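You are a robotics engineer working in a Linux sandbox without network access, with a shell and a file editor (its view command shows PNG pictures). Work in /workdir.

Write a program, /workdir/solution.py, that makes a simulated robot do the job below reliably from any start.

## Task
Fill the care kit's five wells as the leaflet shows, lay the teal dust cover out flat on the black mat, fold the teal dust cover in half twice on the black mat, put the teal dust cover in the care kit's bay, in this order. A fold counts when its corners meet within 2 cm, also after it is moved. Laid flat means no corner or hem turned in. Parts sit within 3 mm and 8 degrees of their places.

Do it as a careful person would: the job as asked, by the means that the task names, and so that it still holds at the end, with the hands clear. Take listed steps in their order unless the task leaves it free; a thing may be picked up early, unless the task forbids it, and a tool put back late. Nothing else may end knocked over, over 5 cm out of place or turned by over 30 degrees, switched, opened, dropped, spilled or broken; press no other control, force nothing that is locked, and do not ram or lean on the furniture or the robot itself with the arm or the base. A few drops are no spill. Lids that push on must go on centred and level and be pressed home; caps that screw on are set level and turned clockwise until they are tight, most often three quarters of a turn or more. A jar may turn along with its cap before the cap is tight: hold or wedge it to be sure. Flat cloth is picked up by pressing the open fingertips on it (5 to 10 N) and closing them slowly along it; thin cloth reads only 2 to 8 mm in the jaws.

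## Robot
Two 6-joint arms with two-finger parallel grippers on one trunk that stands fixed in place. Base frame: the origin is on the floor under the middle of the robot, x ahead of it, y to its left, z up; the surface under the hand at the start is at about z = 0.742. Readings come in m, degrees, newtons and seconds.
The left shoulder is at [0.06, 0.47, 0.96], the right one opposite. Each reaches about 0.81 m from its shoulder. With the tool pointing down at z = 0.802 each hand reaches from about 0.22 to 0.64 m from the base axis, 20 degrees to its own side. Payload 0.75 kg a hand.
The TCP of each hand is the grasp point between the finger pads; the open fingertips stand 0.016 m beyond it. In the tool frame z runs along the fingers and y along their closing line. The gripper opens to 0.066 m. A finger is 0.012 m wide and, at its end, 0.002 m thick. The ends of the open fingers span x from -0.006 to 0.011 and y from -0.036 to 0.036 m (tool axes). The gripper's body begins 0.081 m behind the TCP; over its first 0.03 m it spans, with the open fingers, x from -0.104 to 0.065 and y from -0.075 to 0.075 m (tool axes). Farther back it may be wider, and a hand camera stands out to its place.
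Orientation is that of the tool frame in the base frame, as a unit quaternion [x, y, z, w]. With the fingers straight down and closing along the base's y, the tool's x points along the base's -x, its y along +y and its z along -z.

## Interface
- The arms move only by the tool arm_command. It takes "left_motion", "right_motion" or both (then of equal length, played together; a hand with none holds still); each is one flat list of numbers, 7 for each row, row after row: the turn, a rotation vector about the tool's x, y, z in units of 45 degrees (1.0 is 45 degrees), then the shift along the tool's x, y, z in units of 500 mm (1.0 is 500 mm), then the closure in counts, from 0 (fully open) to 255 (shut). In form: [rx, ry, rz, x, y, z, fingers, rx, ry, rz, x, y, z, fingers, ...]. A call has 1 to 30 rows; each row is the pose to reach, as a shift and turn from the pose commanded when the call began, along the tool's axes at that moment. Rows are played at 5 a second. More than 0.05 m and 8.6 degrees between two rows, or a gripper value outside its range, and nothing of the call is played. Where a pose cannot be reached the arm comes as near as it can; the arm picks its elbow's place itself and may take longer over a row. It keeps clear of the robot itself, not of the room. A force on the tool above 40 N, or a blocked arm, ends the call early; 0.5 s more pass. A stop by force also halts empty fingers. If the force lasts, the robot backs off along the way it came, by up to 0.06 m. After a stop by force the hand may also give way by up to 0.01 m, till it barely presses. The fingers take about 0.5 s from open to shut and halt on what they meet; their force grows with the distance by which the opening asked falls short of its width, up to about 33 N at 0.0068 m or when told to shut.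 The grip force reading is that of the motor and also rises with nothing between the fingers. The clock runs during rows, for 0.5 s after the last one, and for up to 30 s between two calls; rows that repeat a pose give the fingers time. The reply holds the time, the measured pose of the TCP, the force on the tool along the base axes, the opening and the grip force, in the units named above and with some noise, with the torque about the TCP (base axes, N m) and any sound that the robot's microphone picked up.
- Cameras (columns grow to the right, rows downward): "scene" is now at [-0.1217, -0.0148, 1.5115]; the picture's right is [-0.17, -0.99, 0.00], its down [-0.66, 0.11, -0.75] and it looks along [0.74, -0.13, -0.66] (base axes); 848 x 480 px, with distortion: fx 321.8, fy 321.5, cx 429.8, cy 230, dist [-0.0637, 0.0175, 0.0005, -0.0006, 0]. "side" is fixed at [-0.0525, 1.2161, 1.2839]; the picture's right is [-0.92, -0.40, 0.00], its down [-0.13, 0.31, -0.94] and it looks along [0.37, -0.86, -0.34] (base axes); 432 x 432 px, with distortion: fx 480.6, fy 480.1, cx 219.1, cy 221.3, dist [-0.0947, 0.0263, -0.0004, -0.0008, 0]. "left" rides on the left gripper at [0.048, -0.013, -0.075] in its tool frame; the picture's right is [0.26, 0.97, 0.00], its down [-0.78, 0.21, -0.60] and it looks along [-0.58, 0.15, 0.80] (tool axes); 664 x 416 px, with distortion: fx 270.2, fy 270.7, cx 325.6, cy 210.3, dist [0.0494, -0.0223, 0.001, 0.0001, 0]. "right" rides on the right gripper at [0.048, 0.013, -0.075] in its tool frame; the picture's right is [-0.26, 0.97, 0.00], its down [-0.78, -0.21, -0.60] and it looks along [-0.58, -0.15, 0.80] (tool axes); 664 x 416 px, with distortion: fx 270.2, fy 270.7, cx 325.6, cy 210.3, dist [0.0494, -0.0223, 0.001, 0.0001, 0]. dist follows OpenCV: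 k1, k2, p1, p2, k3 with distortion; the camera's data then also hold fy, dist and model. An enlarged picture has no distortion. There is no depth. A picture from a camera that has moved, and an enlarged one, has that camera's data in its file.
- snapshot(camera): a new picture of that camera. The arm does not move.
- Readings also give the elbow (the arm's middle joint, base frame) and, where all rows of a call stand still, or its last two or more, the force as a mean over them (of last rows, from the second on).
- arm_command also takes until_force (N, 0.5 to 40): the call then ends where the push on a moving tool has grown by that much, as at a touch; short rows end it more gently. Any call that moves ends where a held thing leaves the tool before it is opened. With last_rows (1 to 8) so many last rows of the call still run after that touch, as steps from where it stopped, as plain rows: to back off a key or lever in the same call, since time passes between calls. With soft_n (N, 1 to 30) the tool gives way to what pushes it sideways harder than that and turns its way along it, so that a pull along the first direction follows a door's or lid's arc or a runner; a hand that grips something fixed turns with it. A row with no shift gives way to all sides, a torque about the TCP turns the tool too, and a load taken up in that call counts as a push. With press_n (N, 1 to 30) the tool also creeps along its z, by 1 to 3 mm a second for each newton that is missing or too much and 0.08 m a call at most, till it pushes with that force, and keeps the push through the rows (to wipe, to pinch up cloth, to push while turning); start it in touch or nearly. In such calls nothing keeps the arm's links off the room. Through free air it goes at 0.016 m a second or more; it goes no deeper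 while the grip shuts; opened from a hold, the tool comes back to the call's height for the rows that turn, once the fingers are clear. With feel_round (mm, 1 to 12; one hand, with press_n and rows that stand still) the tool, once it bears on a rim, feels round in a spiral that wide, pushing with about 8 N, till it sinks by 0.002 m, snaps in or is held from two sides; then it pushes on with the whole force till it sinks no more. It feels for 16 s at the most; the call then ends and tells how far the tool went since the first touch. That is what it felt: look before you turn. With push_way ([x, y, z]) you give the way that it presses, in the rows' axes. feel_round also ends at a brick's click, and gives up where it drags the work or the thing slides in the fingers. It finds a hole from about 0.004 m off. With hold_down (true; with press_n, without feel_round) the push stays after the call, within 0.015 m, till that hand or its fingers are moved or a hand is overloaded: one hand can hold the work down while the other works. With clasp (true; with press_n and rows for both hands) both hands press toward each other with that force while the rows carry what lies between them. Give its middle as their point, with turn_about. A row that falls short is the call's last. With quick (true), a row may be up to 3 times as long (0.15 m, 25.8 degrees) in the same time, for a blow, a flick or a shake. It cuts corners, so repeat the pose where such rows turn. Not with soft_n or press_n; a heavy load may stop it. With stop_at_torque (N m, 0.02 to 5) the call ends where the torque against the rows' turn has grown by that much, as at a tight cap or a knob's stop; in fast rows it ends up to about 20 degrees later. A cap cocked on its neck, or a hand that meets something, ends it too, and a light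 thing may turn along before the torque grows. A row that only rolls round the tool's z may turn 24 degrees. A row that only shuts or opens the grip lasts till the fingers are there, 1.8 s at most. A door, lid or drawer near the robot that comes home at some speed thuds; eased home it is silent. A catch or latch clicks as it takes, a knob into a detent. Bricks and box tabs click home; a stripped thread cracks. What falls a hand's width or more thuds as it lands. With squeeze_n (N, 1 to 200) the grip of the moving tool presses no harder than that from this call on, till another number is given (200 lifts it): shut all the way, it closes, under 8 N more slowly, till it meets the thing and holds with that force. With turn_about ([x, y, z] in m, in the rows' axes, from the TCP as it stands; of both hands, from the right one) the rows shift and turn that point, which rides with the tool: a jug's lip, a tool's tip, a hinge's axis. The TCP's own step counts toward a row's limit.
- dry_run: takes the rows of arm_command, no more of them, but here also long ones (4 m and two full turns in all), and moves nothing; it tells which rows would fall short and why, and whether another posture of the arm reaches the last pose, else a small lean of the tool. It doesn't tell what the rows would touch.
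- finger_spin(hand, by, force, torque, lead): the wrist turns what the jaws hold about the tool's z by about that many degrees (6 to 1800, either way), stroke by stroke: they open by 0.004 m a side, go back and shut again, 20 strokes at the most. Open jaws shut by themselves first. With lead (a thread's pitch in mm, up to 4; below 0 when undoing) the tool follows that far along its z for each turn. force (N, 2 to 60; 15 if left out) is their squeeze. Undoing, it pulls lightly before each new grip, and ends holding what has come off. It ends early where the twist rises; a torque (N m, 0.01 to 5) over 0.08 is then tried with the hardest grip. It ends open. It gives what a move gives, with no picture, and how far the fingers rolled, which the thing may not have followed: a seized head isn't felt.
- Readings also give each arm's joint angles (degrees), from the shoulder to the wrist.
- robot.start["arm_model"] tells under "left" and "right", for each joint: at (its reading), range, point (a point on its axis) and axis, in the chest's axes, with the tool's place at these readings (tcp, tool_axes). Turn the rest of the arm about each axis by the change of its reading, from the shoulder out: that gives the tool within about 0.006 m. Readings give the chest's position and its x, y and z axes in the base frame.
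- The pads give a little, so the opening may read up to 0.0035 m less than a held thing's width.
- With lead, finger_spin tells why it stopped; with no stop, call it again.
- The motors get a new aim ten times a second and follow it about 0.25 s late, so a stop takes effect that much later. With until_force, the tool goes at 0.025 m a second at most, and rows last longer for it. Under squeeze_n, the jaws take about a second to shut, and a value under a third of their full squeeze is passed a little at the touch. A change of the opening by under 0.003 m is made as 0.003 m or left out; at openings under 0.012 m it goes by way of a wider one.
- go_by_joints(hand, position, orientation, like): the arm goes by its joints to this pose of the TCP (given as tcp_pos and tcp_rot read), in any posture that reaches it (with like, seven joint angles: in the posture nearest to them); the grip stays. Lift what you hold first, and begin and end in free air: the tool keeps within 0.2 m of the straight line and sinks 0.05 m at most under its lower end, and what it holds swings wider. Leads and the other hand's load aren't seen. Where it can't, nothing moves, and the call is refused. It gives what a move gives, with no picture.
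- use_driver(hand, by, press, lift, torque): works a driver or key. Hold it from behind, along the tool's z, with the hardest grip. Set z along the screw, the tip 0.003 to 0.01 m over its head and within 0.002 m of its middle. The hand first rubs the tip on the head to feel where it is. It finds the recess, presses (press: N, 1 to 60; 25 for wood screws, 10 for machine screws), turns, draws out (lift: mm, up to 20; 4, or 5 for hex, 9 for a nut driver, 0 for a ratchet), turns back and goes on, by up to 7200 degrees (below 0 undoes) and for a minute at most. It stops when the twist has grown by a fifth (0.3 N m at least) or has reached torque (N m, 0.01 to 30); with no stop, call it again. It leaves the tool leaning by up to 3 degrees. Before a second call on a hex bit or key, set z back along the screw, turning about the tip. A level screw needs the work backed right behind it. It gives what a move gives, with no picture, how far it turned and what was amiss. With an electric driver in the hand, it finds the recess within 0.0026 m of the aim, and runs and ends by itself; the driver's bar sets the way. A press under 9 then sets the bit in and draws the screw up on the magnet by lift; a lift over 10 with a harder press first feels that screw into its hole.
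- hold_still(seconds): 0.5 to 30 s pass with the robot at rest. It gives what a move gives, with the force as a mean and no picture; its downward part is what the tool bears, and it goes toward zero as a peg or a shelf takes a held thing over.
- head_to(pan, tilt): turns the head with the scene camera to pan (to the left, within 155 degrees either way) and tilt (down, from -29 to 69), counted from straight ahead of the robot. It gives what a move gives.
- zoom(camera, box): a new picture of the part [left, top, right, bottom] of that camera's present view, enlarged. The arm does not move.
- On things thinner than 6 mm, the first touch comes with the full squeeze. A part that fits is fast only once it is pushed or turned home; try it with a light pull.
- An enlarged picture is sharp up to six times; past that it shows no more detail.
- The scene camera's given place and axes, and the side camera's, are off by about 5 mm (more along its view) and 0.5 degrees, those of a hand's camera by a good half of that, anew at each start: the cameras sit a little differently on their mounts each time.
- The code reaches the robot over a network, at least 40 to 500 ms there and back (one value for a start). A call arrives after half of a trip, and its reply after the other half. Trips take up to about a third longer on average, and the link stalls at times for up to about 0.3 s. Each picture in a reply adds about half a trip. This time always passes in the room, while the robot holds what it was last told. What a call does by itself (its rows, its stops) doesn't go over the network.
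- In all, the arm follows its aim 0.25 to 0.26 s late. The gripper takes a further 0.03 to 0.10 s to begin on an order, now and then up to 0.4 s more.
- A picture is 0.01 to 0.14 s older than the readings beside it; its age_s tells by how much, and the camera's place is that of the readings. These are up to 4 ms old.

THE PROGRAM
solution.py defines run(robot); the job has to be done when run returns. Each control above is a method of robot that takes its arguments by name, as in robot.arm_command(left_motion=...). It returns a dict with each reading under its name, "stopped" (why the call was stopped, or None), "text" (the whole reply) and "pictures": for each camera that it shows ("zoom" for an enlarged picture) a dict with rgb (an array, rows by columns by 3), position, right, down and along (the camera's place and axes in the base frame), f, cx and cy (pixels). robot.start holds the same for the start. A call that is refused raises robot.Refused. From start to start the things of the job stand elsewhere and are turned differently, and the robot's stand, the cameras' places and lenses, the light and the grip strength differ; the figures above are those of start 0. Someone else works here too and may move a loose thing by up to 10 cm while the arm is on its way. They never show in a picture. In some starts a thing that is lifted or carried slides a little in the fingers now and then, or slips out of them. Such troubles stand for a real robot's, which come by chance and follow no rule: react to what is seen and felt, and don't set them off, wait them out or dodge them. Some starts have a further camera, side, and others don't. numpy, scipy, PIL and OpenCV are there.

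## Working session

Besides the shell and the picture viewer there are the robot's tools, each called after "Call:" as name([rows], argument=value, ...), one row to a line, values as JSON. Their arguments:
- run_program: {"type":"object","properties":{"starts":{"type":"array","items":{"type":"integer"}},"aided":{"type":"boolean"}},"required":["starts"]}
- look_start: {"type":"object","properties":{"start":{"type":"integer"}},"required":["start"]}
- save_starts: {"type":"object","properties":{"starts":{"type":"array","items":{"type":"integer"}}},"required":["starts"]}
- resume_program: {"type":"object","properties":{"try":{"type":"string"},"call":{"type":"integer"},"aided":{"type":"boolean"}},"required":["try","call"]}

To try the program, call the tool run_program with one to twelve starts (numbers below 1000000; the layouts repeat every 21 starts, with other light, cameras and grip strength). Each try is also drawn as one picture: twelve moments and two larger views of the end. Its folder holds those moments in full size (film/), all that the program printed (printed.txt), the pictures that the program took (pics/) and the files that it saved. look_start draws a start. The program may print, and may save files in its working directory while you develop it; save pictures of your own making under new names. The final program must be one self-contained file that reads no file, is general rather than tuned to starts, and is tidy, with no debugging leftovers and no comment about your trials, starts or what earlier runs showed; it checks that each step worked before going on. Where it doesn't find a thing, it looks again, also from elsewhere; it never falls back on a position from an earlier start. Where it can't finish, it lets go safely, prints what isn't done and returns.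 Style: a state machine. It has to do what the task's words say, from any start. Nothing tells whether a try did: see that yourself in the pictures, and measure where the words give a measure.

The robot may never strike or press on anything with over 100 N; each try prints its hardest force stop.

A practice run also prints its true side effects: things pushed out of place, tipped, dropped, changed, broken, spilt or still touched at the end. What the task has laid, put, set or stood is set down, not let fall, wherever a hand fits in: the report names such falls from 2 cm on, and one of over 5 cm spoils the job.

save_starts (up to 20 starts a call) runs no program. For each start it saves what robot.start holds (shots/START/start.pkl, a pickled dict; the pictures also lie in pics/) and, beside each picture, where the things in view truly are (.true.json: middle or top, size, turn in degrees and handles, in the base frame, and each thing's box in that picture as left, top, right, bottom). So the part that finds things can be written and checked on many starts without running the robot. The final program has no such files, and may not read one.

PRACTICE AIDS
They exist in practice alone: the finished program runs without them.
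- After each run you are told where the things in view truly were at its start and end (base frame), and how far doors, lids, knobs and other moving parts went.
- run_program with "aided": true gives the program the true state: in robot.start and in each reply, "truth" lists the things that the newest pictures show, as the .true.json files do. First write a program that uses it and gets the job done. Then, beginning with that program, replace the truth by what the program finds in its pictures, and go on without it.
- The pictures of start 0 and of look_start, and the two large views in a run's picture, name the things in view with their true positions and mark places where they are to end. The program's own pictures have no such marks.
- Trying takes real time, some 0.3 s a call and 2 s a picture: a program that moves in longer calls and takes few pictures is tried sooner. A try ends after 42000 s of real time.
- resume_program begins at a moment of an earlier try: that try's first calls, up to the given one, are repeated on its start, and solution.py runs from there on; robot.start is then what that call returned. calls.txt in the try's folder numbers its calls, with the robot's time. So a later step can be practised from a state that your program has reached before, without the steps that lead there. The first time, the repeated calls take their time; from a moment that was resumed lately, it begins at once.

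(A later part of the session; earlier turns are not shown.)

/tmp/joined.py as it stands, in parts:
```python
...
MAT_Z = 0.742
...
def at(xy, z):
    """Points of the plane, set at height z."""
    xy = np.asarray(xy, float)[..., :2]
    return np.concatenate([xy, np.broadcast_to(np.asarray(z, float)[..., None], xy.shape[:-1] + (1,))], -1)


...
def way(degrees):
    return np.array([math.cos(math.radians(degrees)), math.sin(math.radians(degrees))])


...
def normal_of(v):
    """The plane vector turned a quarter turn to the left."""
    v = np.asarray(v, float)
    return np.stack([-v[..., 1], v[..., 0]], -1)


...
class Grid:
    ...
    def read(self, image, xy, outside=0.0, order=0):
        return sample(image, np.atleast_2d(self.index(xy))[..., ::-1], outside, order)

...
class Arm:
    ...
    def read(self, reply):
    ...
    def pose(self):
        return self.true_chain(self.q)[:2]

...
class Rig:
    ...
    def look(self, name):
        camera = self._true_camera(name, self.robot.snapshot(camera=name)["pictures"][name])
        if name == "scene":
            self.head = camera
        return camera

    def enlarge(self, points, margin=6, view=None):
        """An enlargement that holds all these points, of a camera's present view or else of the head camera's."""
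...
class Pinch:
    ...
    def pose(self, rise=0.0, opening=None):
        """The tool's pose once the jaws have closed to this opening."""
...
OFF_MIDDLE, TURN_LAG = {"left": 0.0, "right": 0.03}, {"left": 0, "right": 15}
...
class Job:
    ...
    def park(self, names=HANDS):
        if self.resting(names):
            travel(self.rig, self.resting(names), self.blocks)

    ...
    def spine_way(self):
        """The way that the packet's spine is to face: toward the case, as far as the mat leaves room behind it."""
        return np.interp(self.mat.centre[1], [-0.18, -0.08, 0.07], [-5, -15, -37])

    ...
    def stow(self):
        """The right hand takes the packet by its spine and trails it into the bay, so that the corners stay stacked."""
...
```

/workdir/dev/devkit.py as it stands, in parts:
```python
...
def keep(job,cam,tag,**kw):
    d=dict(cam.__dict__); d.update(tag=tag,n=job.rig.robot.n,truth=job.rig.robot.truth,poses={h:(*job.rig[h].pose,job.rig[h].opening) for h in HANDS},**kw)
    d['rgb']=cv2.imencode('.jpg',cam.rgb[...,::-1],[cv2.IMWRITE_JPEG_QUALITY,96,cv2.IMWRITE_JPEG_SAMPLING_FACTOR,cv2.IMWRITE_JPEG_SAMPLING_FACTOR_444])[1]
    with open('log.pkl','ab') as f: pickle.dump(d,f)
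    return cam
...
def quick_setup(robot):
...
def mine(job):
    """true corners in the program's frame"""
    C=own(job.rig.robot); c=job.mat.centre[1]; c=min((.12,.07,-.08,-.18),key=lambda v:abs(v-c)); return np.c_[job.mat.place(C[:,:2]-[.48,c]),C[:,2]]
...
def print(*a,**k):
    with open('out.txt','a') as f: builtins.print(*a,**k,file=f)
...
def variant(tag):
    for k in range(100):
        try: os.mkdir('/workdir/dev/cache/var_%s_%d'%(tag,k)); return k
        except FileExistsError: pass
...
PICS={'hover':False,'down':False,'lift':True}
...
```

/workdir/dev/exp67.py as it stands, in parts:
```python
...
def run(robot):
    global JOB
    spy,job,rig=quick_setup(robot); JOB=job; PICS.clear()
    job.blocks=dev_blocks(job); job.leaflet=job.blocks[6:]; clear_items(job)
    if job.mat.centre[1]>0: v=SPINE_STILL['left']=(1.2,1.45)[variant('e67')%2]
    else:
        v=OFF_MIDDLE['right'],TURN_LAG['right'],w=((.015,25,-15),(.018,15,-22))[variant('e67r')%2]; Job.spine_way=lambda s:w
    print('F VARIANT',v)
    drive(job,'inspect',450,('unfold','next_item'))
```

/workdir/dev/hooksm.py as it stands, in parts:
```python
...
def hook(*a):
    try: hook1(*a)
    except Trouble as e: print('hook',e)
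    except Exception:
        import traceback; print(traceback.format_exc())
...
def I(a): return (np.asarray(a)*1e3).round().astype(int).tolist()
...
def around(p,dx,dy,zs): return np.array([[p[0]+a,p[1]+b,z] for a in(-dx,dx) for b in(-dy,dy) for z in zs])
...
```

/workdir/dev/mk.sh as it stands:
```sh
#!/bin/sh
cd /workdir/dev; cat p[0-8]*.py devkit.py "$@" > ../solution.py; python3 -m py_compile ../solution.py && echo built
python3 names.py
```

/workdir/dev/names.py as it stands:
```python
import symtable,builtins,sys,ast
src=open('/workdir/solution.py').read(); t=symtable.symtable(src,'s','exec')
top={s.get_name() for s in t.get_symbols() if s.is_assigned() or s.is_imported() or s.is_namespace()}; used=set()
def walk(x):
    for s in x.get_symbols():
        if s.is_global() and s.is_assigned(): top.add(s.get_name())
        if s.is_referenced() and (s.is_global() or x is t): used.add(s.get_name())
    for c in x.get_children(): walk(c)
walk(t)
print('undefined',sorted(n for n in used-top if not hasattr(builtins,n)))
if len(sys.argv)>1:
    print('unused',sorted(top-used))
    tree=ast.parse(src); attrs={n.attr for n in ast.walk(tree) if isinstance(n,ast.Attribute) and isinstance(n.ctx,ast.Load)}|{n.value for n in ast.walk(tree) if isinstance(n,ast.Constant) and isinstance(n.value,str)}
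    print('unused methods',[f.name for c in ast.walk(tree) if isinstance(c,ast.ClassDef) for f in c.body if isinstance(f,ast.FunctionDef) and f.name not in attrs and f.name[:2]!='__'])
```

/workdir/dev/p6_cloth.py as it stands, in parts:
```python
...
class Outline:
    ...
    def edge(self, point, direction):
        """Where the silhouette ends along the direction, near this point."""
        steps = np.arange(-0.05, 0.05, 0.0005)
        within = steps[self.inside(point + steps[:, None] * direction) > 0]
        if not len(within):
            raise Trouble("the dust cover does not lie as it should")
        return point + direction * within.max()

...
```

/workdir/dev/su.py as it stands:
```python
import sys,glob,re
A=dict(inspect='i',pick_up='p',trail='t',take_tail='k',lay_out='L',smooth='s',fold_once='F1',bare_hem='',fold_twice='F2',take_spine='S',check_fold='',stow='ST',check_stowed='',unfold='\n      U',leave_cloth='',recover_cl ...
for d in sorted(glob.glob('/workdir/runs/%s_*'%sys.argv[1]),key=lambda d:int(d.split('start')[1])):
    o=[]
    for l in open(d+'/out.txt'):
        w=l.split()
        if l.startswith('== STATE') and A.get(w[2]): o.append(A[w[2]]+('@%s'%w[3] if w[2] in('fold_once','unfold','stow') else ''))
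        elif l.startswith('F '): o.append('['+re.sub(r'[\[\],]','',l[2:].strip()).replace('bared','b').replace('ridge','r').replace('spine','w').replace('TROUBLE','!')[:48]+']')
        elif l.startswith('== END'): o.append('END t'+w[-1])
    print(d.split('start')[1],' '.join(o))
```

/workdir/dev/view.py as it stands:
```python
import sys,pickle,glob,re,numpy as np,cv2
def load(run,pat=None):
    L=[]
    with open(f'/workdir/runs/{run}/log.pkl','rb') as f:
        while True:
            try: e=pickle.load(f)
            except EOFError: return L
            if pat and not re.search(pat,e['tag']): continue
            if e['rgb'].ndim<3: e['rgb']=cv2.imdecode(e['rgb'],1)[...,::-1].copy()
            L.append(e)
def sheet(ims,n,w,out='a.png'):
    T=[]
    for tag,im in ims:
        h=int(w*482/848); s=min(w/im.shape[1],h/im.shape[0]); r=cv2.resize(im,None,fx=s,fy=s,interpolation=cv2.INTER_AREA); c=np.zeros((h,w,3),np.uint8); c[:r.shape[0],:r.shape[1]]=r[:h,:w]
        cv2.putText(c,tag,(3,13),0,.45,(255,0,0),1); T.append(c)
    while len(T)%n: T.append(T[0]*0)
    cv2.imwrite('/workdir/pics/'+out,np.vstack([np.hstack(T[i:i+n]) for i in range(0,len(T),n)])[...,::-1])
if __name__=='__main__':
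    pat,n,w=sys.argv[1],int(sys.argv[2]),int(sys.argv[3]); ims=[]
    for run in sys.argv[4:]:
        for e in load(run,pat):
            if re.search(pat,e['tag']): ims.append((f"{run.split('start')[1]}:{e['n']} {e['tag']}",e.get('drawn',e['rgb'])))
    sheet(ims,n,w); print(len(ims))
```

View /workdir/pics/b.png

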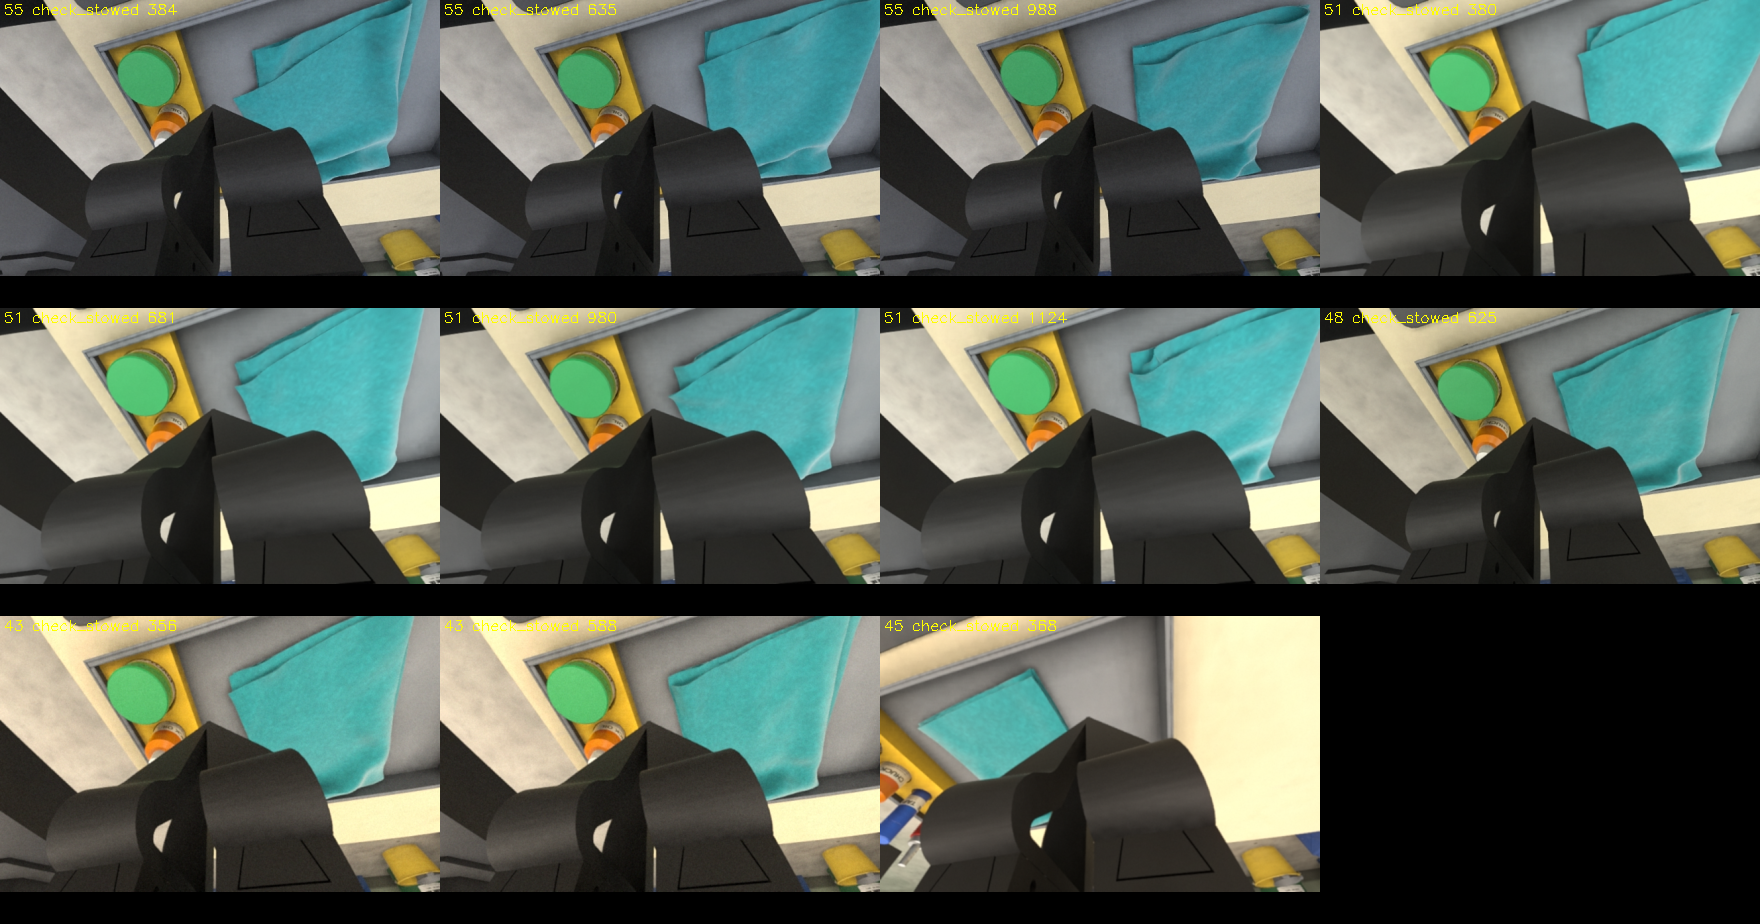

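View /workdir/pics/a.png

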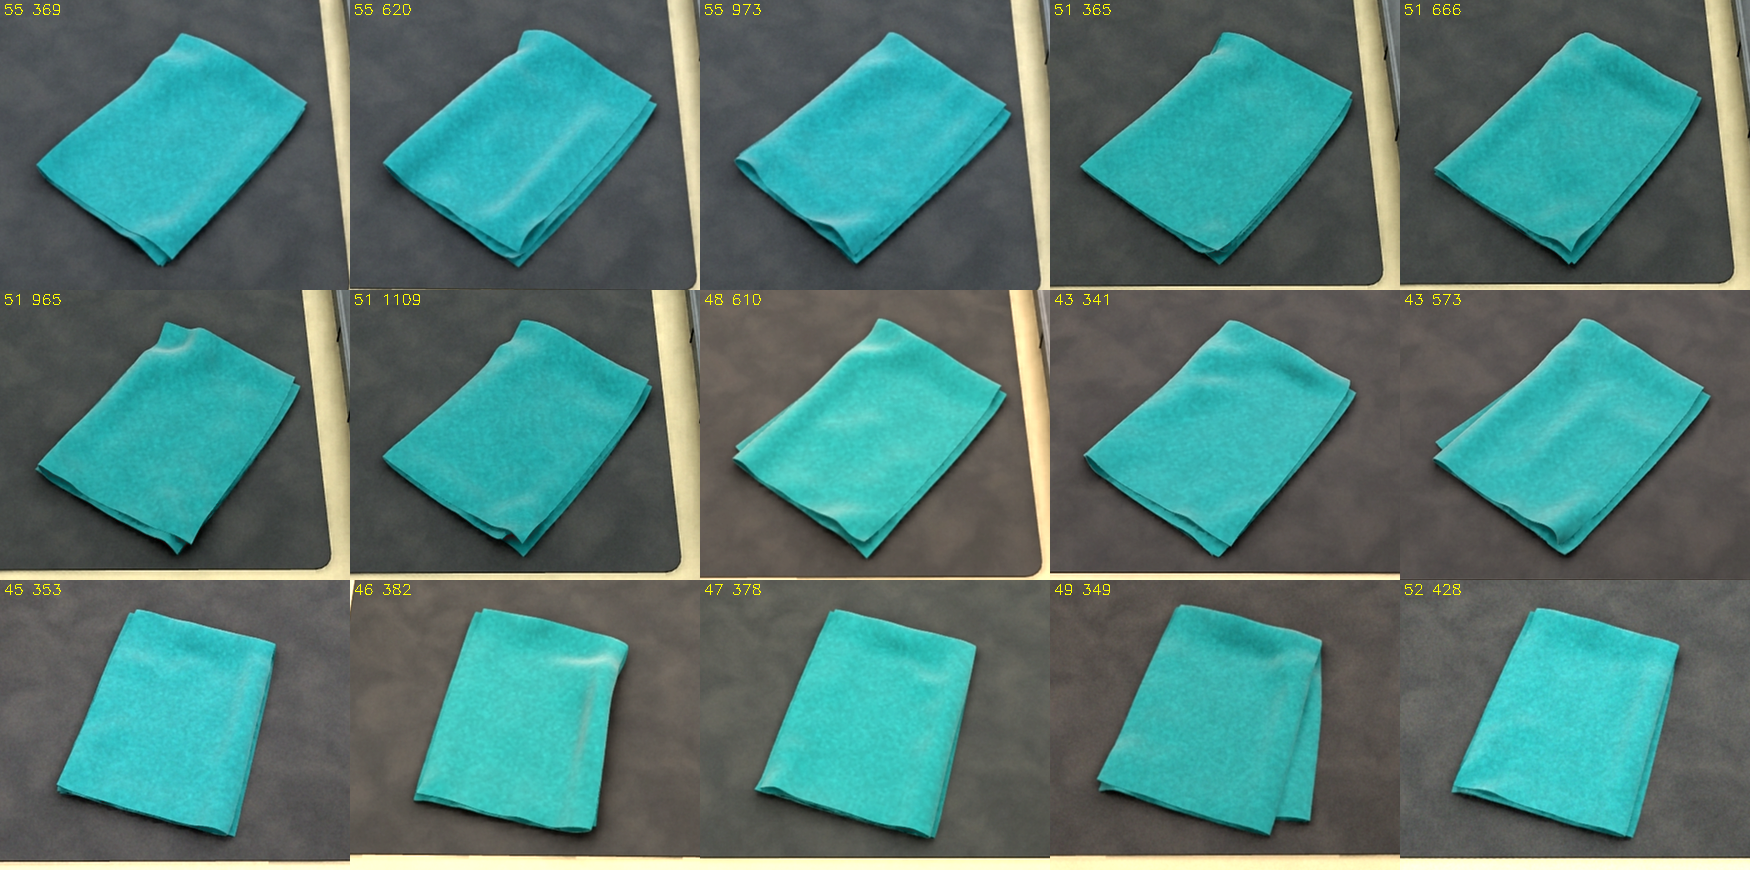

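```bash
cd /workdir/dev
sed -n 15,19p hooksm.py | cut -c1-260; sed -n 32,90p hooksm.py | cut -c1-330; grep -n "def mine" -A6 devkit.py | cut -c1-250
```

```text
def ridge_frame(job):
    rig=job.rig
    if job.second:
        H,O=rig[OTHER[job.far]].tip,rig[job.far].tip; e=unit((H-O)[:2]); return H,e,-normal_of(e)
    L,R=rig['left'].tip,rig['right'].tip; e=unit((L-R)[:2]); return (L+R)/2,e,-normal_of(e)
        else:
            keep(job,rig.enlarge(around(m,.12,.25,(MAT_Z,m[2]))),tag,**ctx(job))
        o,e,n=ridge_frame(job); C=four(job)
        print('F %-8s'%tag,'ridge-wise',I((C[:,:2]-o[:2])@e),'cross',I((C[:,:2]-o[:2])@n),'z',I(C[:,2]-MAT_Z),ws(job))
    elif kind=='strip':
        _,along,out,P=a; job.second=True; C=four(job); job.frame=(P[1],out,along)
        print('F strip    out',I((C[:,:2]-P[1])@out),'along',I((C[:,:2]-P[1])@along),'z',I(C[:,2]-MAT_Z),'width',I((P[1]-P[0])@out),'skew',I((P[1]-P[0])@along),P[0].round(3))
    elif kind=='bared':
        o,out,along=job.frame; keep(job,a[1],'bared',**ctx(job)); C=four(job)
        print('F bared    out',I((C[:,:2]-o)@out),'along',I((C[:,:2]-o)@along),'bare',I(list(a[2].values())))
    elif kind=='spine':
        if a[1]=='down': pass
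        else: print('F spine    w %.1f'%(rig['right'].opening*1e3),'tip',I(rig['right'].tip-at(job.spine.point,MAT_Z)))
    elif kind=='undrawn':
        o,out,along=job.frame; keep(job,rig.enlarge(around(o-.06*out,.1,.22,(MAT_Z,))),'undrawn',**ctx(job)); C=four(job)
        print('F undrawn  out',I((C[:,:2]-o)@out),'along',I((C[:,:2]-o)@along))
    elif kind=='tent':
        P=a[1]; h=OTHER[job.far]; o,out,along=job.frame
        keep(job,rig.enlarge(around(o-.06*out,.09,.08,(MAT_Z,MAT_Z+.02))),'tent',**ctx(job)); C=four(job)
        print('F tent     out',I((C[:,:2]-o)@out),'along',I((C[:,:2]-o)@along),ws(job))
    elif kind in('hover','down','shut','lift','astride','opened','over'):
        _,P=a
        if getattr(job,'second',0) and 0:
            for h,p in P.items():
                tag=kind+('O' if h==job.far else 'H'); (kind=='shut' and h!=job.far) and keep(job,rig.look(h),tag,**ctx(job))
                if kind!='hover': print('   ',tag,'off',I(rig[h].pose[0]-p.pose(.035*(kind=='lift'),None if kind=='down' else 0)[0]),'w %.1f'%(rig[h].opening*1e3),lean(rig,h))
    elif kind=='stack':
        tag=a[1]; job.second=False
        if tag in('laid','handed','regripped'): rig.look('scene')
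        if tag=='half': keep(job,rig.enlarge(around(rig['right'].tip+[0,.08,0],.14,.16,(MAT_Z,.87))),tag,**ctx(job))
        if 0: m=at(job.spine.point-.09*way(job.spine_way()),MAT_Z); keep(job,rig.enlarge(around(m,.15,.15,(MAT_Z,))),tag,**ctx(job))
        C=four(job); c=C.mean(0); gap=length(C[:,None]-C[None]).max(); plan=length(C[:,None,:2]-C[None,:,:2]).max()
        e=way(job.spine_way() if tag not in('laid','bay','half','tidy') else -90); R=C-at(c,MAT_Z); R=np.c_[R[:,:2]@e,R[:,:2]@normal_of(e),R[:,2]]
        print('F %-8s'%tag,I(R),'GAP %.0f plan %.0f top %.0f'%(gap*1e3,plan*1e3,(rig.robot.thing('cover')['top_z']-MAT_Z)*1e3),'' if tag not in('laid','bay') else 'from bay %s'%I(c[:2]-job.kit.bay))
        if gap<.08 and tag in('bay',): keep(job,rig.enlarge(around(c,.06,.09,(MAT_Z,))),'stack'+tag,**ctx(job))
    elif kind=='close':
        if a[1]: keep(job,a[1],'wide',bay=job.kit.bay,**ctx(job))
        keep(job,a[2],'close' if a[1] else 'stackmat',bay=job.kit.bay,**ctx(job)); print('F seen %.0f'%(a[3]*1e3))
    elif kind=='ends': pass
    elif kind=='endsx':
        _,hem,out=a; C=four(job)
        for sgn in(-1,1):
            spot=hem+sgn*.19*normal_of(out); cam=rig.enlarge(at([spot+p*normal_of(out)+q*out for p in(-.06,.06) for q in(-.06,.04)],MAT_Z)); keep(job,cam,'end',hem=hem,out=out,sgn=sgn,**ctx(job))
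            print('F end',sgn,I([hem_band(cam,hem+sgn*d*normal_of(out),out)[1] for d in(.16,.19)]))
    elif kind=='stroke':
        _,S,tag=a
        for n,s in S.items():
            if tag=='down': print('  STROKE',n,s.corner,'out %.0f az %.0f tilt %d steep %.0f'%(heading(s.out),s.azimuth,s.tilt,np.degrees(s.steepest)))
            if tag in('over','down'): keep(job,rig.look(n),'scoop'+tag)
            if tag=='shut': keep(job,rig.look(n),'scoop'); print('    shut tip',I(rig[n].tip-at(s.pin,MAT_Z)),'w %.1f'%(rig[n].opening*1e3))
    elif kind=='see':
        _,cam,tag=a; keep(job,cam,tag,**ctx(job)); print('SEE',tag,rig.robot.n,corners_txt(rig.robot),'area',job.cloth and round(job.cloth.area,4))
        if tag in('packet','strip'): print('   rect',job.cloth.rectangle())
        if tag=='inspect': job.second=False
    else: _hook(kind,*a)
72:def mine(job):
73-    """true corners in the program's frame"""
74-    C=own(job.rig.robot); c=job.mat.centre[1]; c=min((.12,.07,-.08,-.18),key=lambda v:abs(v-c)); return np.c_[job.mat.place(C[:,:2]-[.48,c]),C[:,2]]
75-def frame(job,tag,origin=None,bay=False):
76-    if job.rig.robot.thing('cover') is None or job.along is None or tag in('ridge','hanging'): return
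77-    C=mine(job); F=np.array([job.along,job.out]) if not(bay or tag=='laid') else np.array([[0,1],[-SIDE[job.turner],0]])
78-    o=C[:,:2].mean(0) if origin is None else origin[:2]; R=np.c_[(C[:,:2]-o)@F.T,C[:,2]-MAT_Z]*1e3
```

```bash
cd /workdir/dev; cat > exp69.py <<'E'

_h1=hook1
def hook1(kind,*a):
    job=JOB; rig=job.rig
    if kind in('down','shut','hover'):
        p=a[1].get('right')
        if p:
            r=rig['right']; keep(job,rig.look('right'),'g'+kind); keep(job,rig.enlarge(around(p.point,.07,.08,(MAT_Z,))),'g'+kind); e=way(job.spine_way()); ax=r.pose[1]
            F=[r.tip+s*ax[:,1]*r.opening/2-at(p.point,MAT_Z) for s in np.sign(ax[:2,1]@e)*np.array([-1,1])]
            print('F',kind,'inner/outer',[I([f[:2]@e,f[:2]@normal_of(e),f[2]]) for f in F],'tilt',p.tilt,r.force)
    else: _h1(kind,*a)
def prep(robot):
    global JOB
    spy,job,rig=quick_setup(robot); JOB=job; PICS.clear(); rig.look('scene')
    job.order=list(np.argsort(-mine(job)[:,2])); hook('stack',job,'mat'); return job
def run(robot):
    job=prep(robot); job.stow(); job.park(); job.rig.look('scene'); hook('stack',job,'bay')
E
./mk.sh hooksm.py exp69.py
```

```text
built
undefined []
```

```bash
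cd /workdir/runs; grep "STATE \(stow\|take_spine\)" 138_start{15,8,1,17}/out.txt 139_start{0,8,9,17}/out.txt; grep -m1 "STATE stow" 140_start5{1,5}/out.txt
```

```text
138_start15/out.txt:== STATE take_spine 126 t 329 21:55:58
138_start15/out.txt:== STATE stow 149 t 374 21:59:36
138_start8/out.txt:== STATE take_spine 113 t 297 21:54:44
138_start8/out.txt:== STATE stow 132 t 337 21:59:09
138_start1/out.txt:== STATE take_spine 164 t 409 22:00:15
138_start1/out.txt:== STATE stow 183 t 442 22:02:25
138_start17/out.txt:== STATE take_spine 128 t 296 21:54:37
138_start17/out.txt:== STATE stow 147 t 327 21:57:23
139_start0/out.txt:== STATE take_spine 141 t 341 22:26:52
139_start0/out.txt:== STATE stow 164 t 382 22:29:39
139_start8/out.txt:== STATE take_spine 139 t 351 22:27:03
139_start8/out.txt:== STATE stow 158 t 390 22:29:29
139_start9/out.txt:== STATE take_spine 120 t 318 22:25:09
139_start9/out.txt:== STATE stow 143 t 362 22:28:44
139_start17/out.txt:== STATE take_spine 187 t 442 22:31:19
139_start17/out.txt:== STATE stow 210 t 481 22:33:19
140_start51/out.txt:== STATE stow 366 t 691 23:03:11
140_start55/out.txt:== STATE stow 370 t 670 23:02:18
```

Call:
resume_program(try="138_start15", call=149, aided=true)

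```text
start 15: the program ran to its end; ended at 417 s after 22 calls; force stops 0; side effects: none; picture: runs/141_start15/film.png
truly, at the start (base frame, m): small grease tub middle [0.478, 0.512, 0.764], turned -47.0 degrees; oil dropper bottle middle [0.58, 0.491, 0.789], turned 86.0 degrees; spare tap tube middle [0.395, 0.416, 0.784], turned -75.0 degrees; push grease gun middle [0.324, 0.458, 0.789], turned -50.0 degrees; fuse vial middle [0.472, 0.428, 0.768], turned 49.0 degrees; teal dust cover middle [0.471, 0.042, 0.766], its own corners [[0.495, 0.092, 0.743], [0.583, 0.058, 0.743], [0.425, 0.012, 0.779], [0.32, -0.015, 0.743]], 20% lying open; black mat top [0.48, 0.12, 0.742], turned -90.0 degrees; care kit's bay top [0.515, -0.275, 0.744], turned -90.0 degrees; care kit case middle [0.482, -0.275, 0.757], turned -90.0 degrees
truly, at the end (base frame, m): small grease tub middle [0.477, 0.596, 0.764], turned -52.0 degrees; oil dropper bottle middle [0.575, 0.581, 0.789], turned 91.0 degrees; spare tap tube middle [0.393, 0.605, 0.751], turned 0.0 degrees; push grease gun middle [0.318, 0.62, 0.754], turned 5.0 degrees; fuse vial middle [0.481, 0.47, 0.748], turned -12.0 degrees; teal dust cover middle [0.533, -0.279, 0.748], its own corners [[0.48, -0.164, 0.768], [0.469, -0.187, 0.753], [0.48, -0.164, 0.748], [0.484, -0.164, 0.762]], 27% lying open; black mat top [0.48, 0.12, 0.742], turned -90.0 degrees; care kit's bay top [0.516, -0.279, 0.744], turned -90.0 degrees
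```

Call:
resume_program(try="140_start55", call=370, aided=true)

```text
start 55: the program ran to its end; ended at 706 s after 22 calls; force stops 0; side effects: none; picture: runs/142_start55/film.png
truly, at the start (base frame, m): small grease tub middle [0.448, 0.451, 0.764], turned -99.0 degrees; oil dropper bottle middle [0.595, 0.437, 0.789], turned -134.0 degrees; spare tap tube middle [0.376, 0.465, 0.784], turned -88.0 degrees; push grease gun middle [0.296, 0.527, 0.789], turned -120.0 degrees; fuse vial middle [0.546, 0.397, 0.768], turned -160.0 degrees; teal dust cover middle [0.494, 0.182, 0.765], its own corners [[0.528, 0.222, 0.743], [0.587, 0.145, 0.747], [0.503, 0.224, 0.805], [0.339, 0.209, 0.743]], 19% lying open; black mat top [0.48, 0.12, 0.742], turned -90.0 degrees; care kit's bay top [0.515, -0.275, 0.744], turned -90.0 degrees; care kit case middle [0.482, -0.275, 0.757], turned -90.0 degrees
truly, at the end (base frame, m): small grease tub middle [0.333, -0.189, 0.768], turned -174.0 degrees; oil dropper bottle middle [0.331, -0.241, 0.793], turned 180.0 degrees; spare tap tube middle [0.332, -0.284, 0.788], turned -120.0 degrees; push grease gun middle [0.332, -0.325, 0.793], turned 164.0 degrees; fuse vial middle [0.331, -0.367, 0.772], turned 154.0 degrees; teal dust cover middle [0.509, -0.299, 0.75], its own corners [[0.429, -0.197, 0.746], [0.432, -0.199, 0.745], [0.407, -0.235, 0.746], [0.434, -0.197, 0.748]], 25% lying open; black mat top [0.48, 0.12, 0.742], turned -90.0 degrees; care kit's bay top [0.516, -0.277, 0.744], turned -90.0 degrees
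```

```bash
cd /workdir/dev; cat ../runs/14[12]_*/out.txt | cut -c1-200; python3 view.py 'gdown|gshut' 4 450 141_start15 142_start55
```

```text
resumed from (np.float64(0.012100000000000274), '/workdir/runs/138_start15/ckpt_149.pkl')
F mat      [[0, 6, 9], [0, -6, 8], [-1, 0, 6], [1, 1, 1]] GAP 12 plan 12 top 18 
  kit [ 0.3368 -0.2743] 0.09 [1. 1. 1. 1. 1. 1. 1.] true bay [0.515, -0.275, 0.744]
F hover inner/outer [[-27, 1, 47], [28, 0, 41]] tilt 34 [3.6 2.  4.1]
F down inner/outer [[-27, 0, 10], [28, -1, 4]] tilt 34 [6.7 3.4 7. ]
F shut inner/outer [[-15, -1, 6], [-9, -1, 6]] tilt 34 [ 7.5 -0.1  2.7]
F spine    w 6.0 tip [-11, 6, 6]
F regripped [[10, 0, 11], [-3, -4, 8], [-4, 2, 6], [-2, 3, 1]] GAP 16 plan 14 top 22 
   swerve 0.2907718136125368 0.19999999999999982
F laid     [[18, -8, 11], [-6, 1, 27], [-6, 5, 20], [-6, 1, 6]] GAP 31 plan 28 top 33 from bay [-40, 110]
F bay      [[17, -9, 11], [-6, 2, 26], [-6, 6, 20], [-6, 2, 6]] GAP 30 plan 27 top 32 from bay [-39, 106]
resumed from (np.float64(0.003899999999999557), '/workdir/runs/140_start55/ckpt_370.pkl')
F mat      [[4, -4, 9], [-4, 4, 2], [3, -1, 1], [-3, 1, 1]] GAP 13 plan 11 top 23 
  kit [ 0.3227 -0.2826] -0.64 [0.27 0.43 0.5  0.47 0.53 0.27 0.6 ] true bay [0.516, -0.275, 0.744]
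F hover inner/outer [[-27, 1, 51], [29, 0, 44]] tilt 34 [4.  2.1 5.3]
F down inner/outer [[-27, -1, 8], [28, -1, 2]] tilt 34 [7.4 4.1 9.7]
F shut inner/outer [[-13, -3, 5], [-5, -3, 3]] tilt 34 [ 4.9 -3.6  4.7]
F spine    w 8.6 tip [-9, 3, 4]
F regripped [[15, -14, 3], [-8, 7, 2], [-1, 3, 1], [-7, 4, 1]] GAP 32 plan 32 top 28 
   swerve 0.29587023349461106 0.16999999999999985
F laid     [[28, -18, 4], [-10, 8, 6], [-8, 6, 3], [-9, 4, 4]] GAP 47 plan 47 top 64 from bay [-91, 71]
F bay      [[28, -19, 4], [-10, 9, 6], [-8, 7, 3], [-10, 4, 4]] GAP 47 plan 47 top 43 from bay [-91, 70]
8
```

View /workdir/pics/a.png

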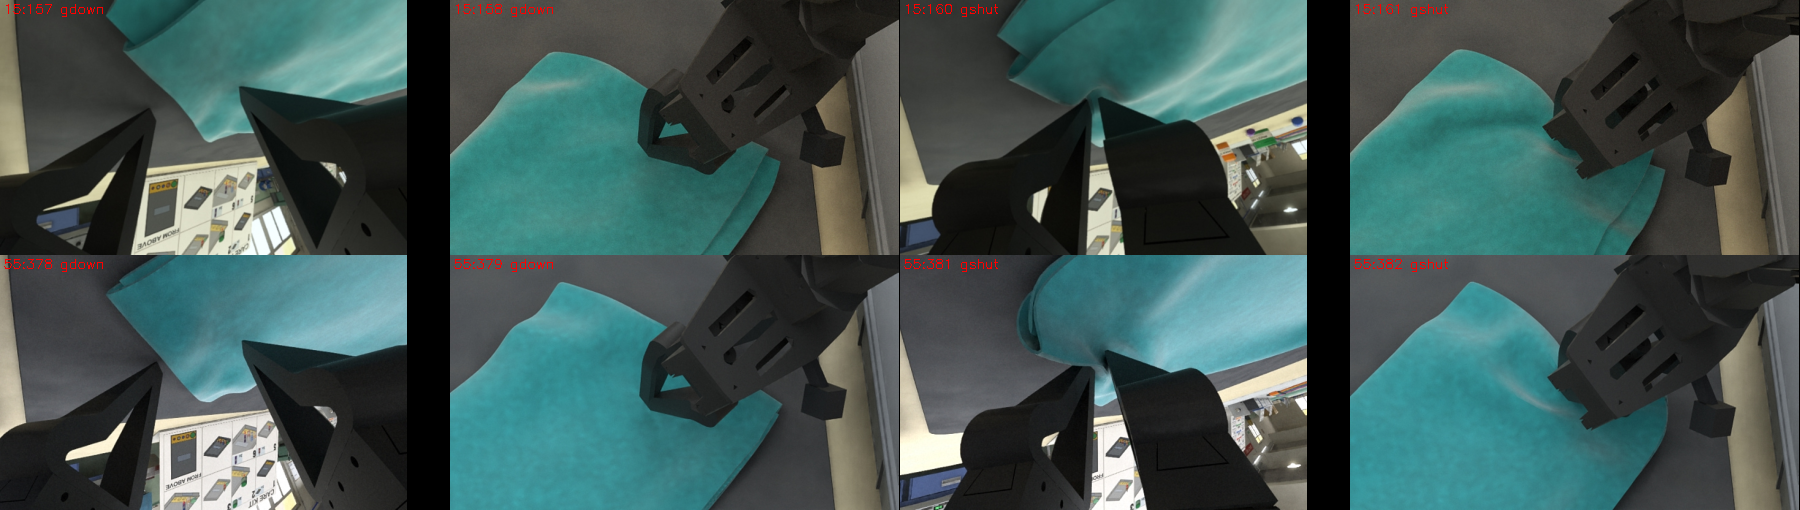

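```bash
cd /workdir/dev
cat > exp69.py <<'E'

_h1=hook1
def hook1(kind,*a):
    job=JOB; rig=job.rig
    if kind in('down','shut'):
        p=a[1].get('right'); r=rig['right']; e=way(job.spine_way()); ax=r.pose[1]
        if kind=='shut': keep(job,rig.look('right'),'g'+kind)
        F=[r.tip+s*ax[:,1]*r.opening/2-at(p.point,MAT_Z) for s in np.sign(ax[:2,1]@e)*np.array([-1,1])]
        print('F',kind,'inner/outer',[I([f[:2]@e,f[:2]@normal_of(e),f[2]]) for f in F],r.force)
    elif kind!='hover': _h1(kind,*a)
def prep(robot):
    global JOB
    spy,job,rig=quick_setup(robot); JOB=job; PICS.clear(); rig.look('scene')
    job.order=list(np.argsort(-mine(job)[:,2])); hook('stack',job,'mat'); return job
def run(robot):
    job=prep(robot); v=open('/workdir/dev/V69').read().split('\n')[variant('e69')]; print('F VARIANT',v)
    e=way(job.spine_way()); p=job.spine
    def LAY(n): p.layers=tuple(n*bool(k) for k in p.layers)
    def DEPTH(d): p.point=job.cloth.edge(p.point,e)+(.03-d)*e
    print('F edge',I((job.cloth.edge(p.point,e)-p.point)@e))
    globals().update(LAY=LAY,DEPTH=DEPTH,job=job); exec(v,globals())
    job.stow()
E
cat > V69 <<'E'
LAY(2.5)
OFF_MIDDLE['left']=.03
LAY(2.5)
OFF_MIDDLE['left']=.03
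E
cat > r69.sh <<'E'
for r in "$@"; do for d in ../runs/${r}_*; do echo $(basename $d); grep "^F" $d/out.txt | grep -v "^F mat\|^F spine" | cut -c3-170; grep -A12 Traceback $d/out.txt $d/printed.txt; done; done
E
./mk.sh hooksm.py exp69.py; grep -n "def edge" -A12 p6_cloth.py
```

```text
built
undefined []
111:    def edge(self, point, direction):
112-        """Where the silhouette ends along the direction, near this point."""
113-        steps = np.arange(-0.05, 0.05, 0.0005)
114-        within = steps[self.inside(point + steps[:, None] * direction) > 0]
115-        if not len(within):
116-            raise Trouble("the dust cover does not lie as it should")
117-        return point + direction * within.max()
118-
119-    def corners(self):
120-        """The silhouette's outermost points toward the corners of its box."""
121-        box = self.box()
122-        outward = unit(box - np.roll(box, 1, 0)) + unit(box - np.roll(box, -1, 0))
123-        return self.points[np.argmax(self.points @ outward.T, 0)]
```

Call:
resume_program(try="140_start55", call=370, aided=true)

```text
start 55: the program ran to its end; ended at 702 s after 15 calls; force stops 0; side effects: none; picture: runs/143_start55/film.png
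truly, at the start (base frame, m): small grease tub middle [0.448, 0.451, 0.764], turned -99.0 degrees; oil dropper bottle middle [0.595, 0.437, 0.789], turned -134.0 degrees; spare tap tube middle [0.376, 0.465, 0.784], turned -88.0 degrees; push grease gun middle [0.296, 0.527, 0.789], turned -120.0 degrees; fuse vial middle [0.546, 0.397, 0.768], turned -160.0 degrees; teal dust cover middle [0.494, 0.182, 0.765], its own corners [[0.528, 0.222, 0.743], [0.587, 0.145, 0.747], [0.503, 0.224, 0.805], [0.339, 0.209, 0.743]], 19% lying open; black mat top [0.48, 0.12, 0.742], turned -90.0 degrees; care kit's bay top [0.515, -0.275, 0.744], turned -90.0 degrees; care kit case middle [0.482, -0.275, 0.757], turned -90.0 degrees
truly, at the end (base frame, m): small grease tub middle [0.333, -0.189, 0.768], turned -174.0 degrees; oil dropper bottle middle [0.331, -0.241, 0.793], turned 180.0 degrees; spare tap tube middle [0.332, -0.284, 0.788], turned -120.0 degrees; push grease gun middle [0.332, -0.325, 0.793], turned 164.0 degrees; fuse vial middle [0.331, -0.367, 0.772], turned 154.0 degrees; teal dust cover middle [0.507, -0.302, 0.75], its own corners [[0.421, -0.208, 0.746], [0.422, -0.211, 0.745], [0.41, -0.23, 0.748], [0.424, -0.208, 0.748]], 24% lying open; black mat top [0.48, 0.12, 0.742], turned -90.0 degrees; care kit's bay top [0.516, -0.277, 0.744], turned -90.0 degrees; care kit case middle [0.483, -0.276, 0.757], turned -90.0 degrees
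```

Call:
resume_program(try="140_start55", call=370, aided=true)

```text
start 55: the program ran to its end; ended at 696 s after 13 calls; force stops 0; side effects: none; picture: runs/144_start55/film.png
truly, at the start (base frame, m): small grease tub middle [0.448, 0.451, 0.764], turned -99.0 degrees; oil dropper bottle middle [0.595, 0.437, 0.789], turned -134.0 degrees; spare tap tube middle [0.376, 0.465, 0.784], turned -88.0 degrees; push grease gun middle [0.296, 0.527, 0.789], turned -120.0 degrees; fuse vial middle [0.546, 0.397, 0.768], turned -160.0 degrees; teal dust cover middle [0.494, 0.182, 0.765], its own corners [[0.528, 0.222, 0.743], [0.587, 0.145, 0.747], [0.503, 0.224, 0.805], [0.339, 0.209, 0.743]], 19% lying open; black mat top [0.48, 0.12, 0.742], turned -90.0 degrees; care kit's bay top [0.515, -0.275, 0.744], turned -90.0 degrees; care kit case middle [0.482, -0.275, 0.757], turned -90.0 degrees
truly, at the end (base frame, m): small grease tub middle [0.332, -0.188, 0.768], turned -174.0 degrees; oil dropper bottle middle [0.331, -0.24, 0.793], turned 180.0 degrees; spare tap tube middle [0.332, -0.284, 0.788], turned -120.0 degrees; push grease gun middle [0.332, -0.324, 0.793], turned 164.0 degrees; fuse vial middle [0.331, -0.367, 0.772], turned 154.0 degrees; teal dust cover middle [0.503, -0.303, 0.75], its own corners [[0.412, -0.211, 0.745], [0.412, -0.222, 0.745], [0.409, -0.226, 0.755], [0.417, -0.209, 0.747]], 24% lying open; black mat top [0.48, 0.12, 0.742], turned -90.0 degrees; care kit's bay top [0.516, -0.276, 0.744], turned -90.0 degrees; care kit case middle [0.483, -0.276, 0.757], turned -90.0 degrees
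```

```bash
cd /workdir/dev; sh r69.sh 143 144
```

```text
143_start55
VARIANT LAY(2.5)
edge 28
down inner/outer [[-27, -1, 5], [29, -1, 2]] [6.5 5.7 5.7]
shut inner/outer [[-28, -1, 5], [-24, -1, 4]] [-3.3 -2.7  8.1]
regripped [[14, -10, 4], [-5, 6, 3], [-2, 2, 1], [-6, 3, 2]] GAP 25 plan 25 top 34 
laid     [[15, -9, 6], [-5, 5, 6], [-3, 3, 3], [-6, 2, 4]] GAP 25 plan 25 top 57 from bay [-98, 63]
144_start55
VARIANT OFF_MIDDLE['left']=.03
edge 28
down inner/outer [[-27, -1, 8], [29, -2, 2]] [7.  6.2 6.6]
shut inner/outer [[-22, -1, 8], [-19, -1, 7]] [13.3  8.7  4.7]
regripped [[7, -4, 8], [-5, 4, 2], [2, -1, 1], [-4, 1, 1]] GAP 16 plan 15 top 35 
laid     [[9, -3, 13], [-8, 4, 5], [4, -1, 3], [-6, 0, 3]] GAP 20 plan 18 top 63 from bay [-104, 61]
```

```bash
cd /workdir/dev; head -2 V69 > V69.t; mv V69.t V69; cat >> V69 <<'E'
LAY(3);DEPTH(.028)
LAY(3);DEPTH(.028);OFF_MIDDLE['left']=.03
LAY(3);DEPTH(.028)
LAY(3);DEPTH(.028);OFF_MIDDLE['left']=.03
E
```

```text
(no output)
```

Call:
resume_program(try="140_start55", call=370, aided=true)

```text
start 55: the program crashed; ended at 710 s after 21 calls; force stops 0; side effects: kit cover is still touched; picture: runs/145_start55/film.png
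truly, at the start (base frame, m): small grease tub middle [0.448, 0.451, 0.764], turned -99.0 degrees; oil dropper bottle middle [0.595, 0.437, 0.789], turned -134.0 degrees; spare tap tube middle [0.376, 0.465, 0.784], turned -88.0 degrees; push grease gun middle [0.296, 0.527, 0.789], turned -120.0 degrees; fuse vial middle [0.546, 0.397, 0.768], turned -160.0 degrees; teal dust cover middle [0.494, 0.182, 0.765], its own corners [[0.528, 0.222, 0.743], [0.587, 0.145, 0.747], [0.503, 0.224, 0.805], [0.339, 0.209, 0.743]], 19% lying open; black mat top [0.48, 0.12, 0.742], turned -90.0 degrees; care kit's bay top [0.515, -0.275, 0.744], turned -90.0 degrees; care kit case middle [0.482, -0.275, 0.757], turned -90.0 degrees
truly, at the end (base frame, m): small grease tub middle [0.331, -0.188, 0.768], turned -173.0 degrees; oil dropper bottle middle [0.33, -0.24, 0.793], turned -180.0 degrees; spare tap tube middle [0.331, -0.283, 0.788], turned -119.0 degrees; push grease gun middle [0.331, -0.324, 0.793], turned 164.0 degrees; fuse vial middle [0.331, -0.366, 0.772], turned 154.0 degrees; teal dust cover middle [0.434, 0.018, 0.747], its own corners [[0.307, 0.029, 0.743], [0.311, 0.024, 0.743], [0.31, 0.021, 0.751], [0.308, 0.032, 0.744]], 25% lying open; black mat top [0.48, 0.12, 0.742], turned -90.0 degrees; care kit's bay top [0.516, -0.275, 0.744], turned -90.0 degrees; care kit case middle [0.483, -0.275, 0.757], turned -90.0 degrees
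Traceback (most recent call last):
  File "solution.py", line 2982, in run
    job.stow()
    ~~~~~~~~^^
  File "solution.py", line 2552, in stow
    raise Trouble("the fingers do not get hold of the whole packet")
<run_path>.Trouble: the fingers do not get hold of the whole packet
```

Call:
resume_program(try="140_start55", call=370, aided=true)

```text
start 55: the program crashed; ended at 720 s after 22 calls; force stops 0; side effects: none; picture: runs/146_start55/film.png
truly, at the start (base frame, m): small grease tub middle [0.448, 0.451, 0.764], turned -99.0 degrees; oil dropper bottle middle [0.595, 0.437, 0.789], turned -134.0 degrees; spare tap tube middle [0.376, 0.465, 0.784], turned -88.0 degrees; push grease gun middle [0.296, 0.527, 0.789], turned -120.0 degrees; fuse vial middle [0.546, 0.397, 0.768], turned -160.0 degrees; teal dust cover middle [0.494, 0.182, 0.765], its own corners [[0.528, 0.222, 0.743], [0.587, 0.145, 0.747], [0.503, 0.224, 0.805], [0.339, 0.209, 0.743]], 19% lying open; black mat top [0.48, 0.12, 0.742], turned -90.0 degrees; care kit's bay top [0.515, -0.275, 0.744], turned -90.0 degrees; care kit case middle [0.482, -0.275, 0.757], turned -90.0 degrees
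truly, at the end (base frame, m): small grease tub middle [0.331, -0.188, 0.768], turned -173.0 degrees; oil dropper bottle middle [0.33, -0.24, 0.793], turned -180.0 degrees; spare tap tube middle [0.331, -0.283, 0.788], turned -119.0 degrees; push grease gun middle [0.331, -0.324, 0.793], turned 164.0 degrees; fuse vial middle [0.331, -0.366, 0.772], turned 154.0 degrees; teal dust cover middle [0.496, -0.133, 0.76], its own corners [[0.401, -0.046, 0.744], [0.399, -0.051, 0.743], [0.394, -0.1, 0.743], [0.41, -0.047, 0.746]], 23% lying open; black mat top [0.48, 0.12, 0.742], turned -90.0 degrees; care kit's bay top [0.516, -0.275, 0.744], turned -90.0 degrees; care kit case middle [0.483, -0.275, 0.757], turned -90.0 degrees
Traceback (most recent call last):
  File "solution.py", line 2982, in run
    job.stow()
    ~~~~~~~~^^
  File "solution.py", line 2554, in stow
    carry(rig, {"right": self.trail_path(plan)}, 0.08)
    ~~~~~^^^^^^^^^^^^^^^^^^^^^^^^^^^^^^^^^^^^^^^^^^^^^
  File "solution.py", line 1599, in carry
    carry_along(rig, rig.trace(paths, speed, 36))
    ~~~~~~~~~~~^^^^^^^^^^^^^^^^^^^^^^^^^^^^^^^^^^
  File "solution.py", line 1590, in carry_along
    raise Slip("the load slipped out of the fingers")
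<run_path>.Slip: the load slipped out of the fingers
```

Call:
resume_program(try="138_start15", call=149, aided=true)

```text
start 15: the program crashed; ended at 422 s after 22 calls; force stops 0; side effects: kit cover is still touched; picture: runs/147_start15/film.png
truly, at the start (base frame, m): small grease tub middle [0.478, 0.512, 0.764], turned -47.0 degrees; oil dropper bottle middle [0.58, 0.491, 0.789], turned 86.0 degrees; spare tap tube middle [0.395, 0.416, 0.784], turned -75.0 degrees; push grease gun middle [0.324, 0.458, 0.789], turned -50.0 degrees; fuse vial middle [0.472, 0.428, 0.768], turned 49.0 degrees; teal dust cover middle [0.471, 0.042, 0.766], its own corners [[0.495, 0.092, 0.743], [0.583, 0.058, 0.743], [0.425, 0.012, 0.779], [0.32, -0.015, 0.743]], 20% lying open; black mat top [0.48, 0.12, 0.742], turned -90.0 degrees; care kit's bay top [0.515, -0.275, 0.744], turned -90.0 degrees; care kit case middle [0.482, -0.275, 0.757], turned -90.0 degrees
truly, at the end (base frame, m): small grease tub middle [0.477, 0.596, 0.764], turned -52.0 degrees; oil dropper bottle middle [0.575, 0.581, 0.789], turned 91.0 degrees; spare tap tube middle [0.393, 0.605, 0.751], turned 0.0 degrees; push grease gun middle [0.318, 0.62, 0.754], turned 5.0 degrees; fuse vial middle [0.481, 0.47, 0.748], turned -12.0 degrees; teal dust cover middle [0.415, 0.012, 0.746], its own corners [[0.284, 0.009, 0.75], [0.293, 0.011, 0.751], [0.289, 0.014, 0.743], [0.287, 0.014, 0.748]], 26% lying open; black mat top [0.48, 0.12, 0.742], turned -90.0 degrees; care kit's bay top [0.515, -0.275, 0.744], turned -90.0 degrees; care kit case middle [0.482, -0.275, 0.757], turned -90.0 degrees; care kit leaflet middle [0.833, 0.217, 0.873], turned -88.0 degrees
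Traceback (most recent call last):
  File "solution.py", line 2982, in run
    job.stow()
    ~~~~~~~~^^
  File "solution.py", line 2552, in stow
    raise Trouble("the fingers do not get hold of the whole packet")
<run_path>.Trouble: the fingers do not get hold of the whole packet
```

Call:
resume_program(try="138_start15", call=149, aided=true)

```text
start 15: the program crashed; ended at 427 s after 21 calls; force stops 0; side effects: kit cover is still touched; picture: runs/148_start15/film.png
truly, at the start (base frame, m): small grease tub middle [0.478, 0.512, 0.764], turned -47.0 degrees; oil dropper bottle middle [0.58, 0.491, 0.789], turned 86.0 degrees; spare tap tube middle [0.395, 0.416, 0.784], turned -75.0 degrees; push grease gun middle [0.324, 0.458, 0.789], turned -50.0 degrees; fuse vial middle [0.472, 0.428, 0.768], turned 49.0 degrees; teal dust cover middle [0.471, 0.042, 0.766], its own corners [[0.495, 0.092, 0.743], [0.583, 0.058, 0.743], [0.425, 0.012, 0.779], [0.32, -0.015, 0.743]], 20% lying open; black mat top [0.48, 0.12, 0.742], turned -90.0 degrees; care kit's bay top [0.515, -0.275, 0.744], turned -90.0 degrees; care kit case middle [0.482, -0.275, 0.757], turned -90.0 degrees
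truly, at the end (base frame, m): small grease tub middle [0.477, 0.596, 0.764], turned -52.0 degrees; oil dropper bottle middle [0.575, 0.581, 0.789], turned 91.0 degrees; spare tap tube middle [0.393, 0.605, 0.751], turned 0.0 degrees; push grease gun middle [0.318, 0.62, 0.754], turned 5.0 degrees; fuse vial middle [0.481, 0.47, 0.748], turned -12.0 degrees; teal dust cover middle [0.415, 0.012, 0.746], its own corners [[0.284, 0.009, 0.75], [0.294, 0.014, 0.751], [0.289, 0.014, 0.743], [0.287, 0.014, 0.748]], 26% lying open; black mat top [0.48, 0.12, 0.742], turned -90.0 degrees; care kit's bay top [0.515, -0.275, 0.744], turned -90.0 degrees; care kit case middle [0.482, -0.275, 0.757], turned -90.0 degrees; care kit leaflet middle [0.833, 0.217, 0.873], turned -88.0 degrees
Traceback (most recent call last):
  File "solution.py", line 2982, in run
    job.stow()
    ~~~~~~~~^^
  File "solution.py", line 2552, in stow
    raise Trouble("the fingers do not get hold of the whole packet")
<run_path>.Trouble: the fingers do not get hold of the whole packet
```

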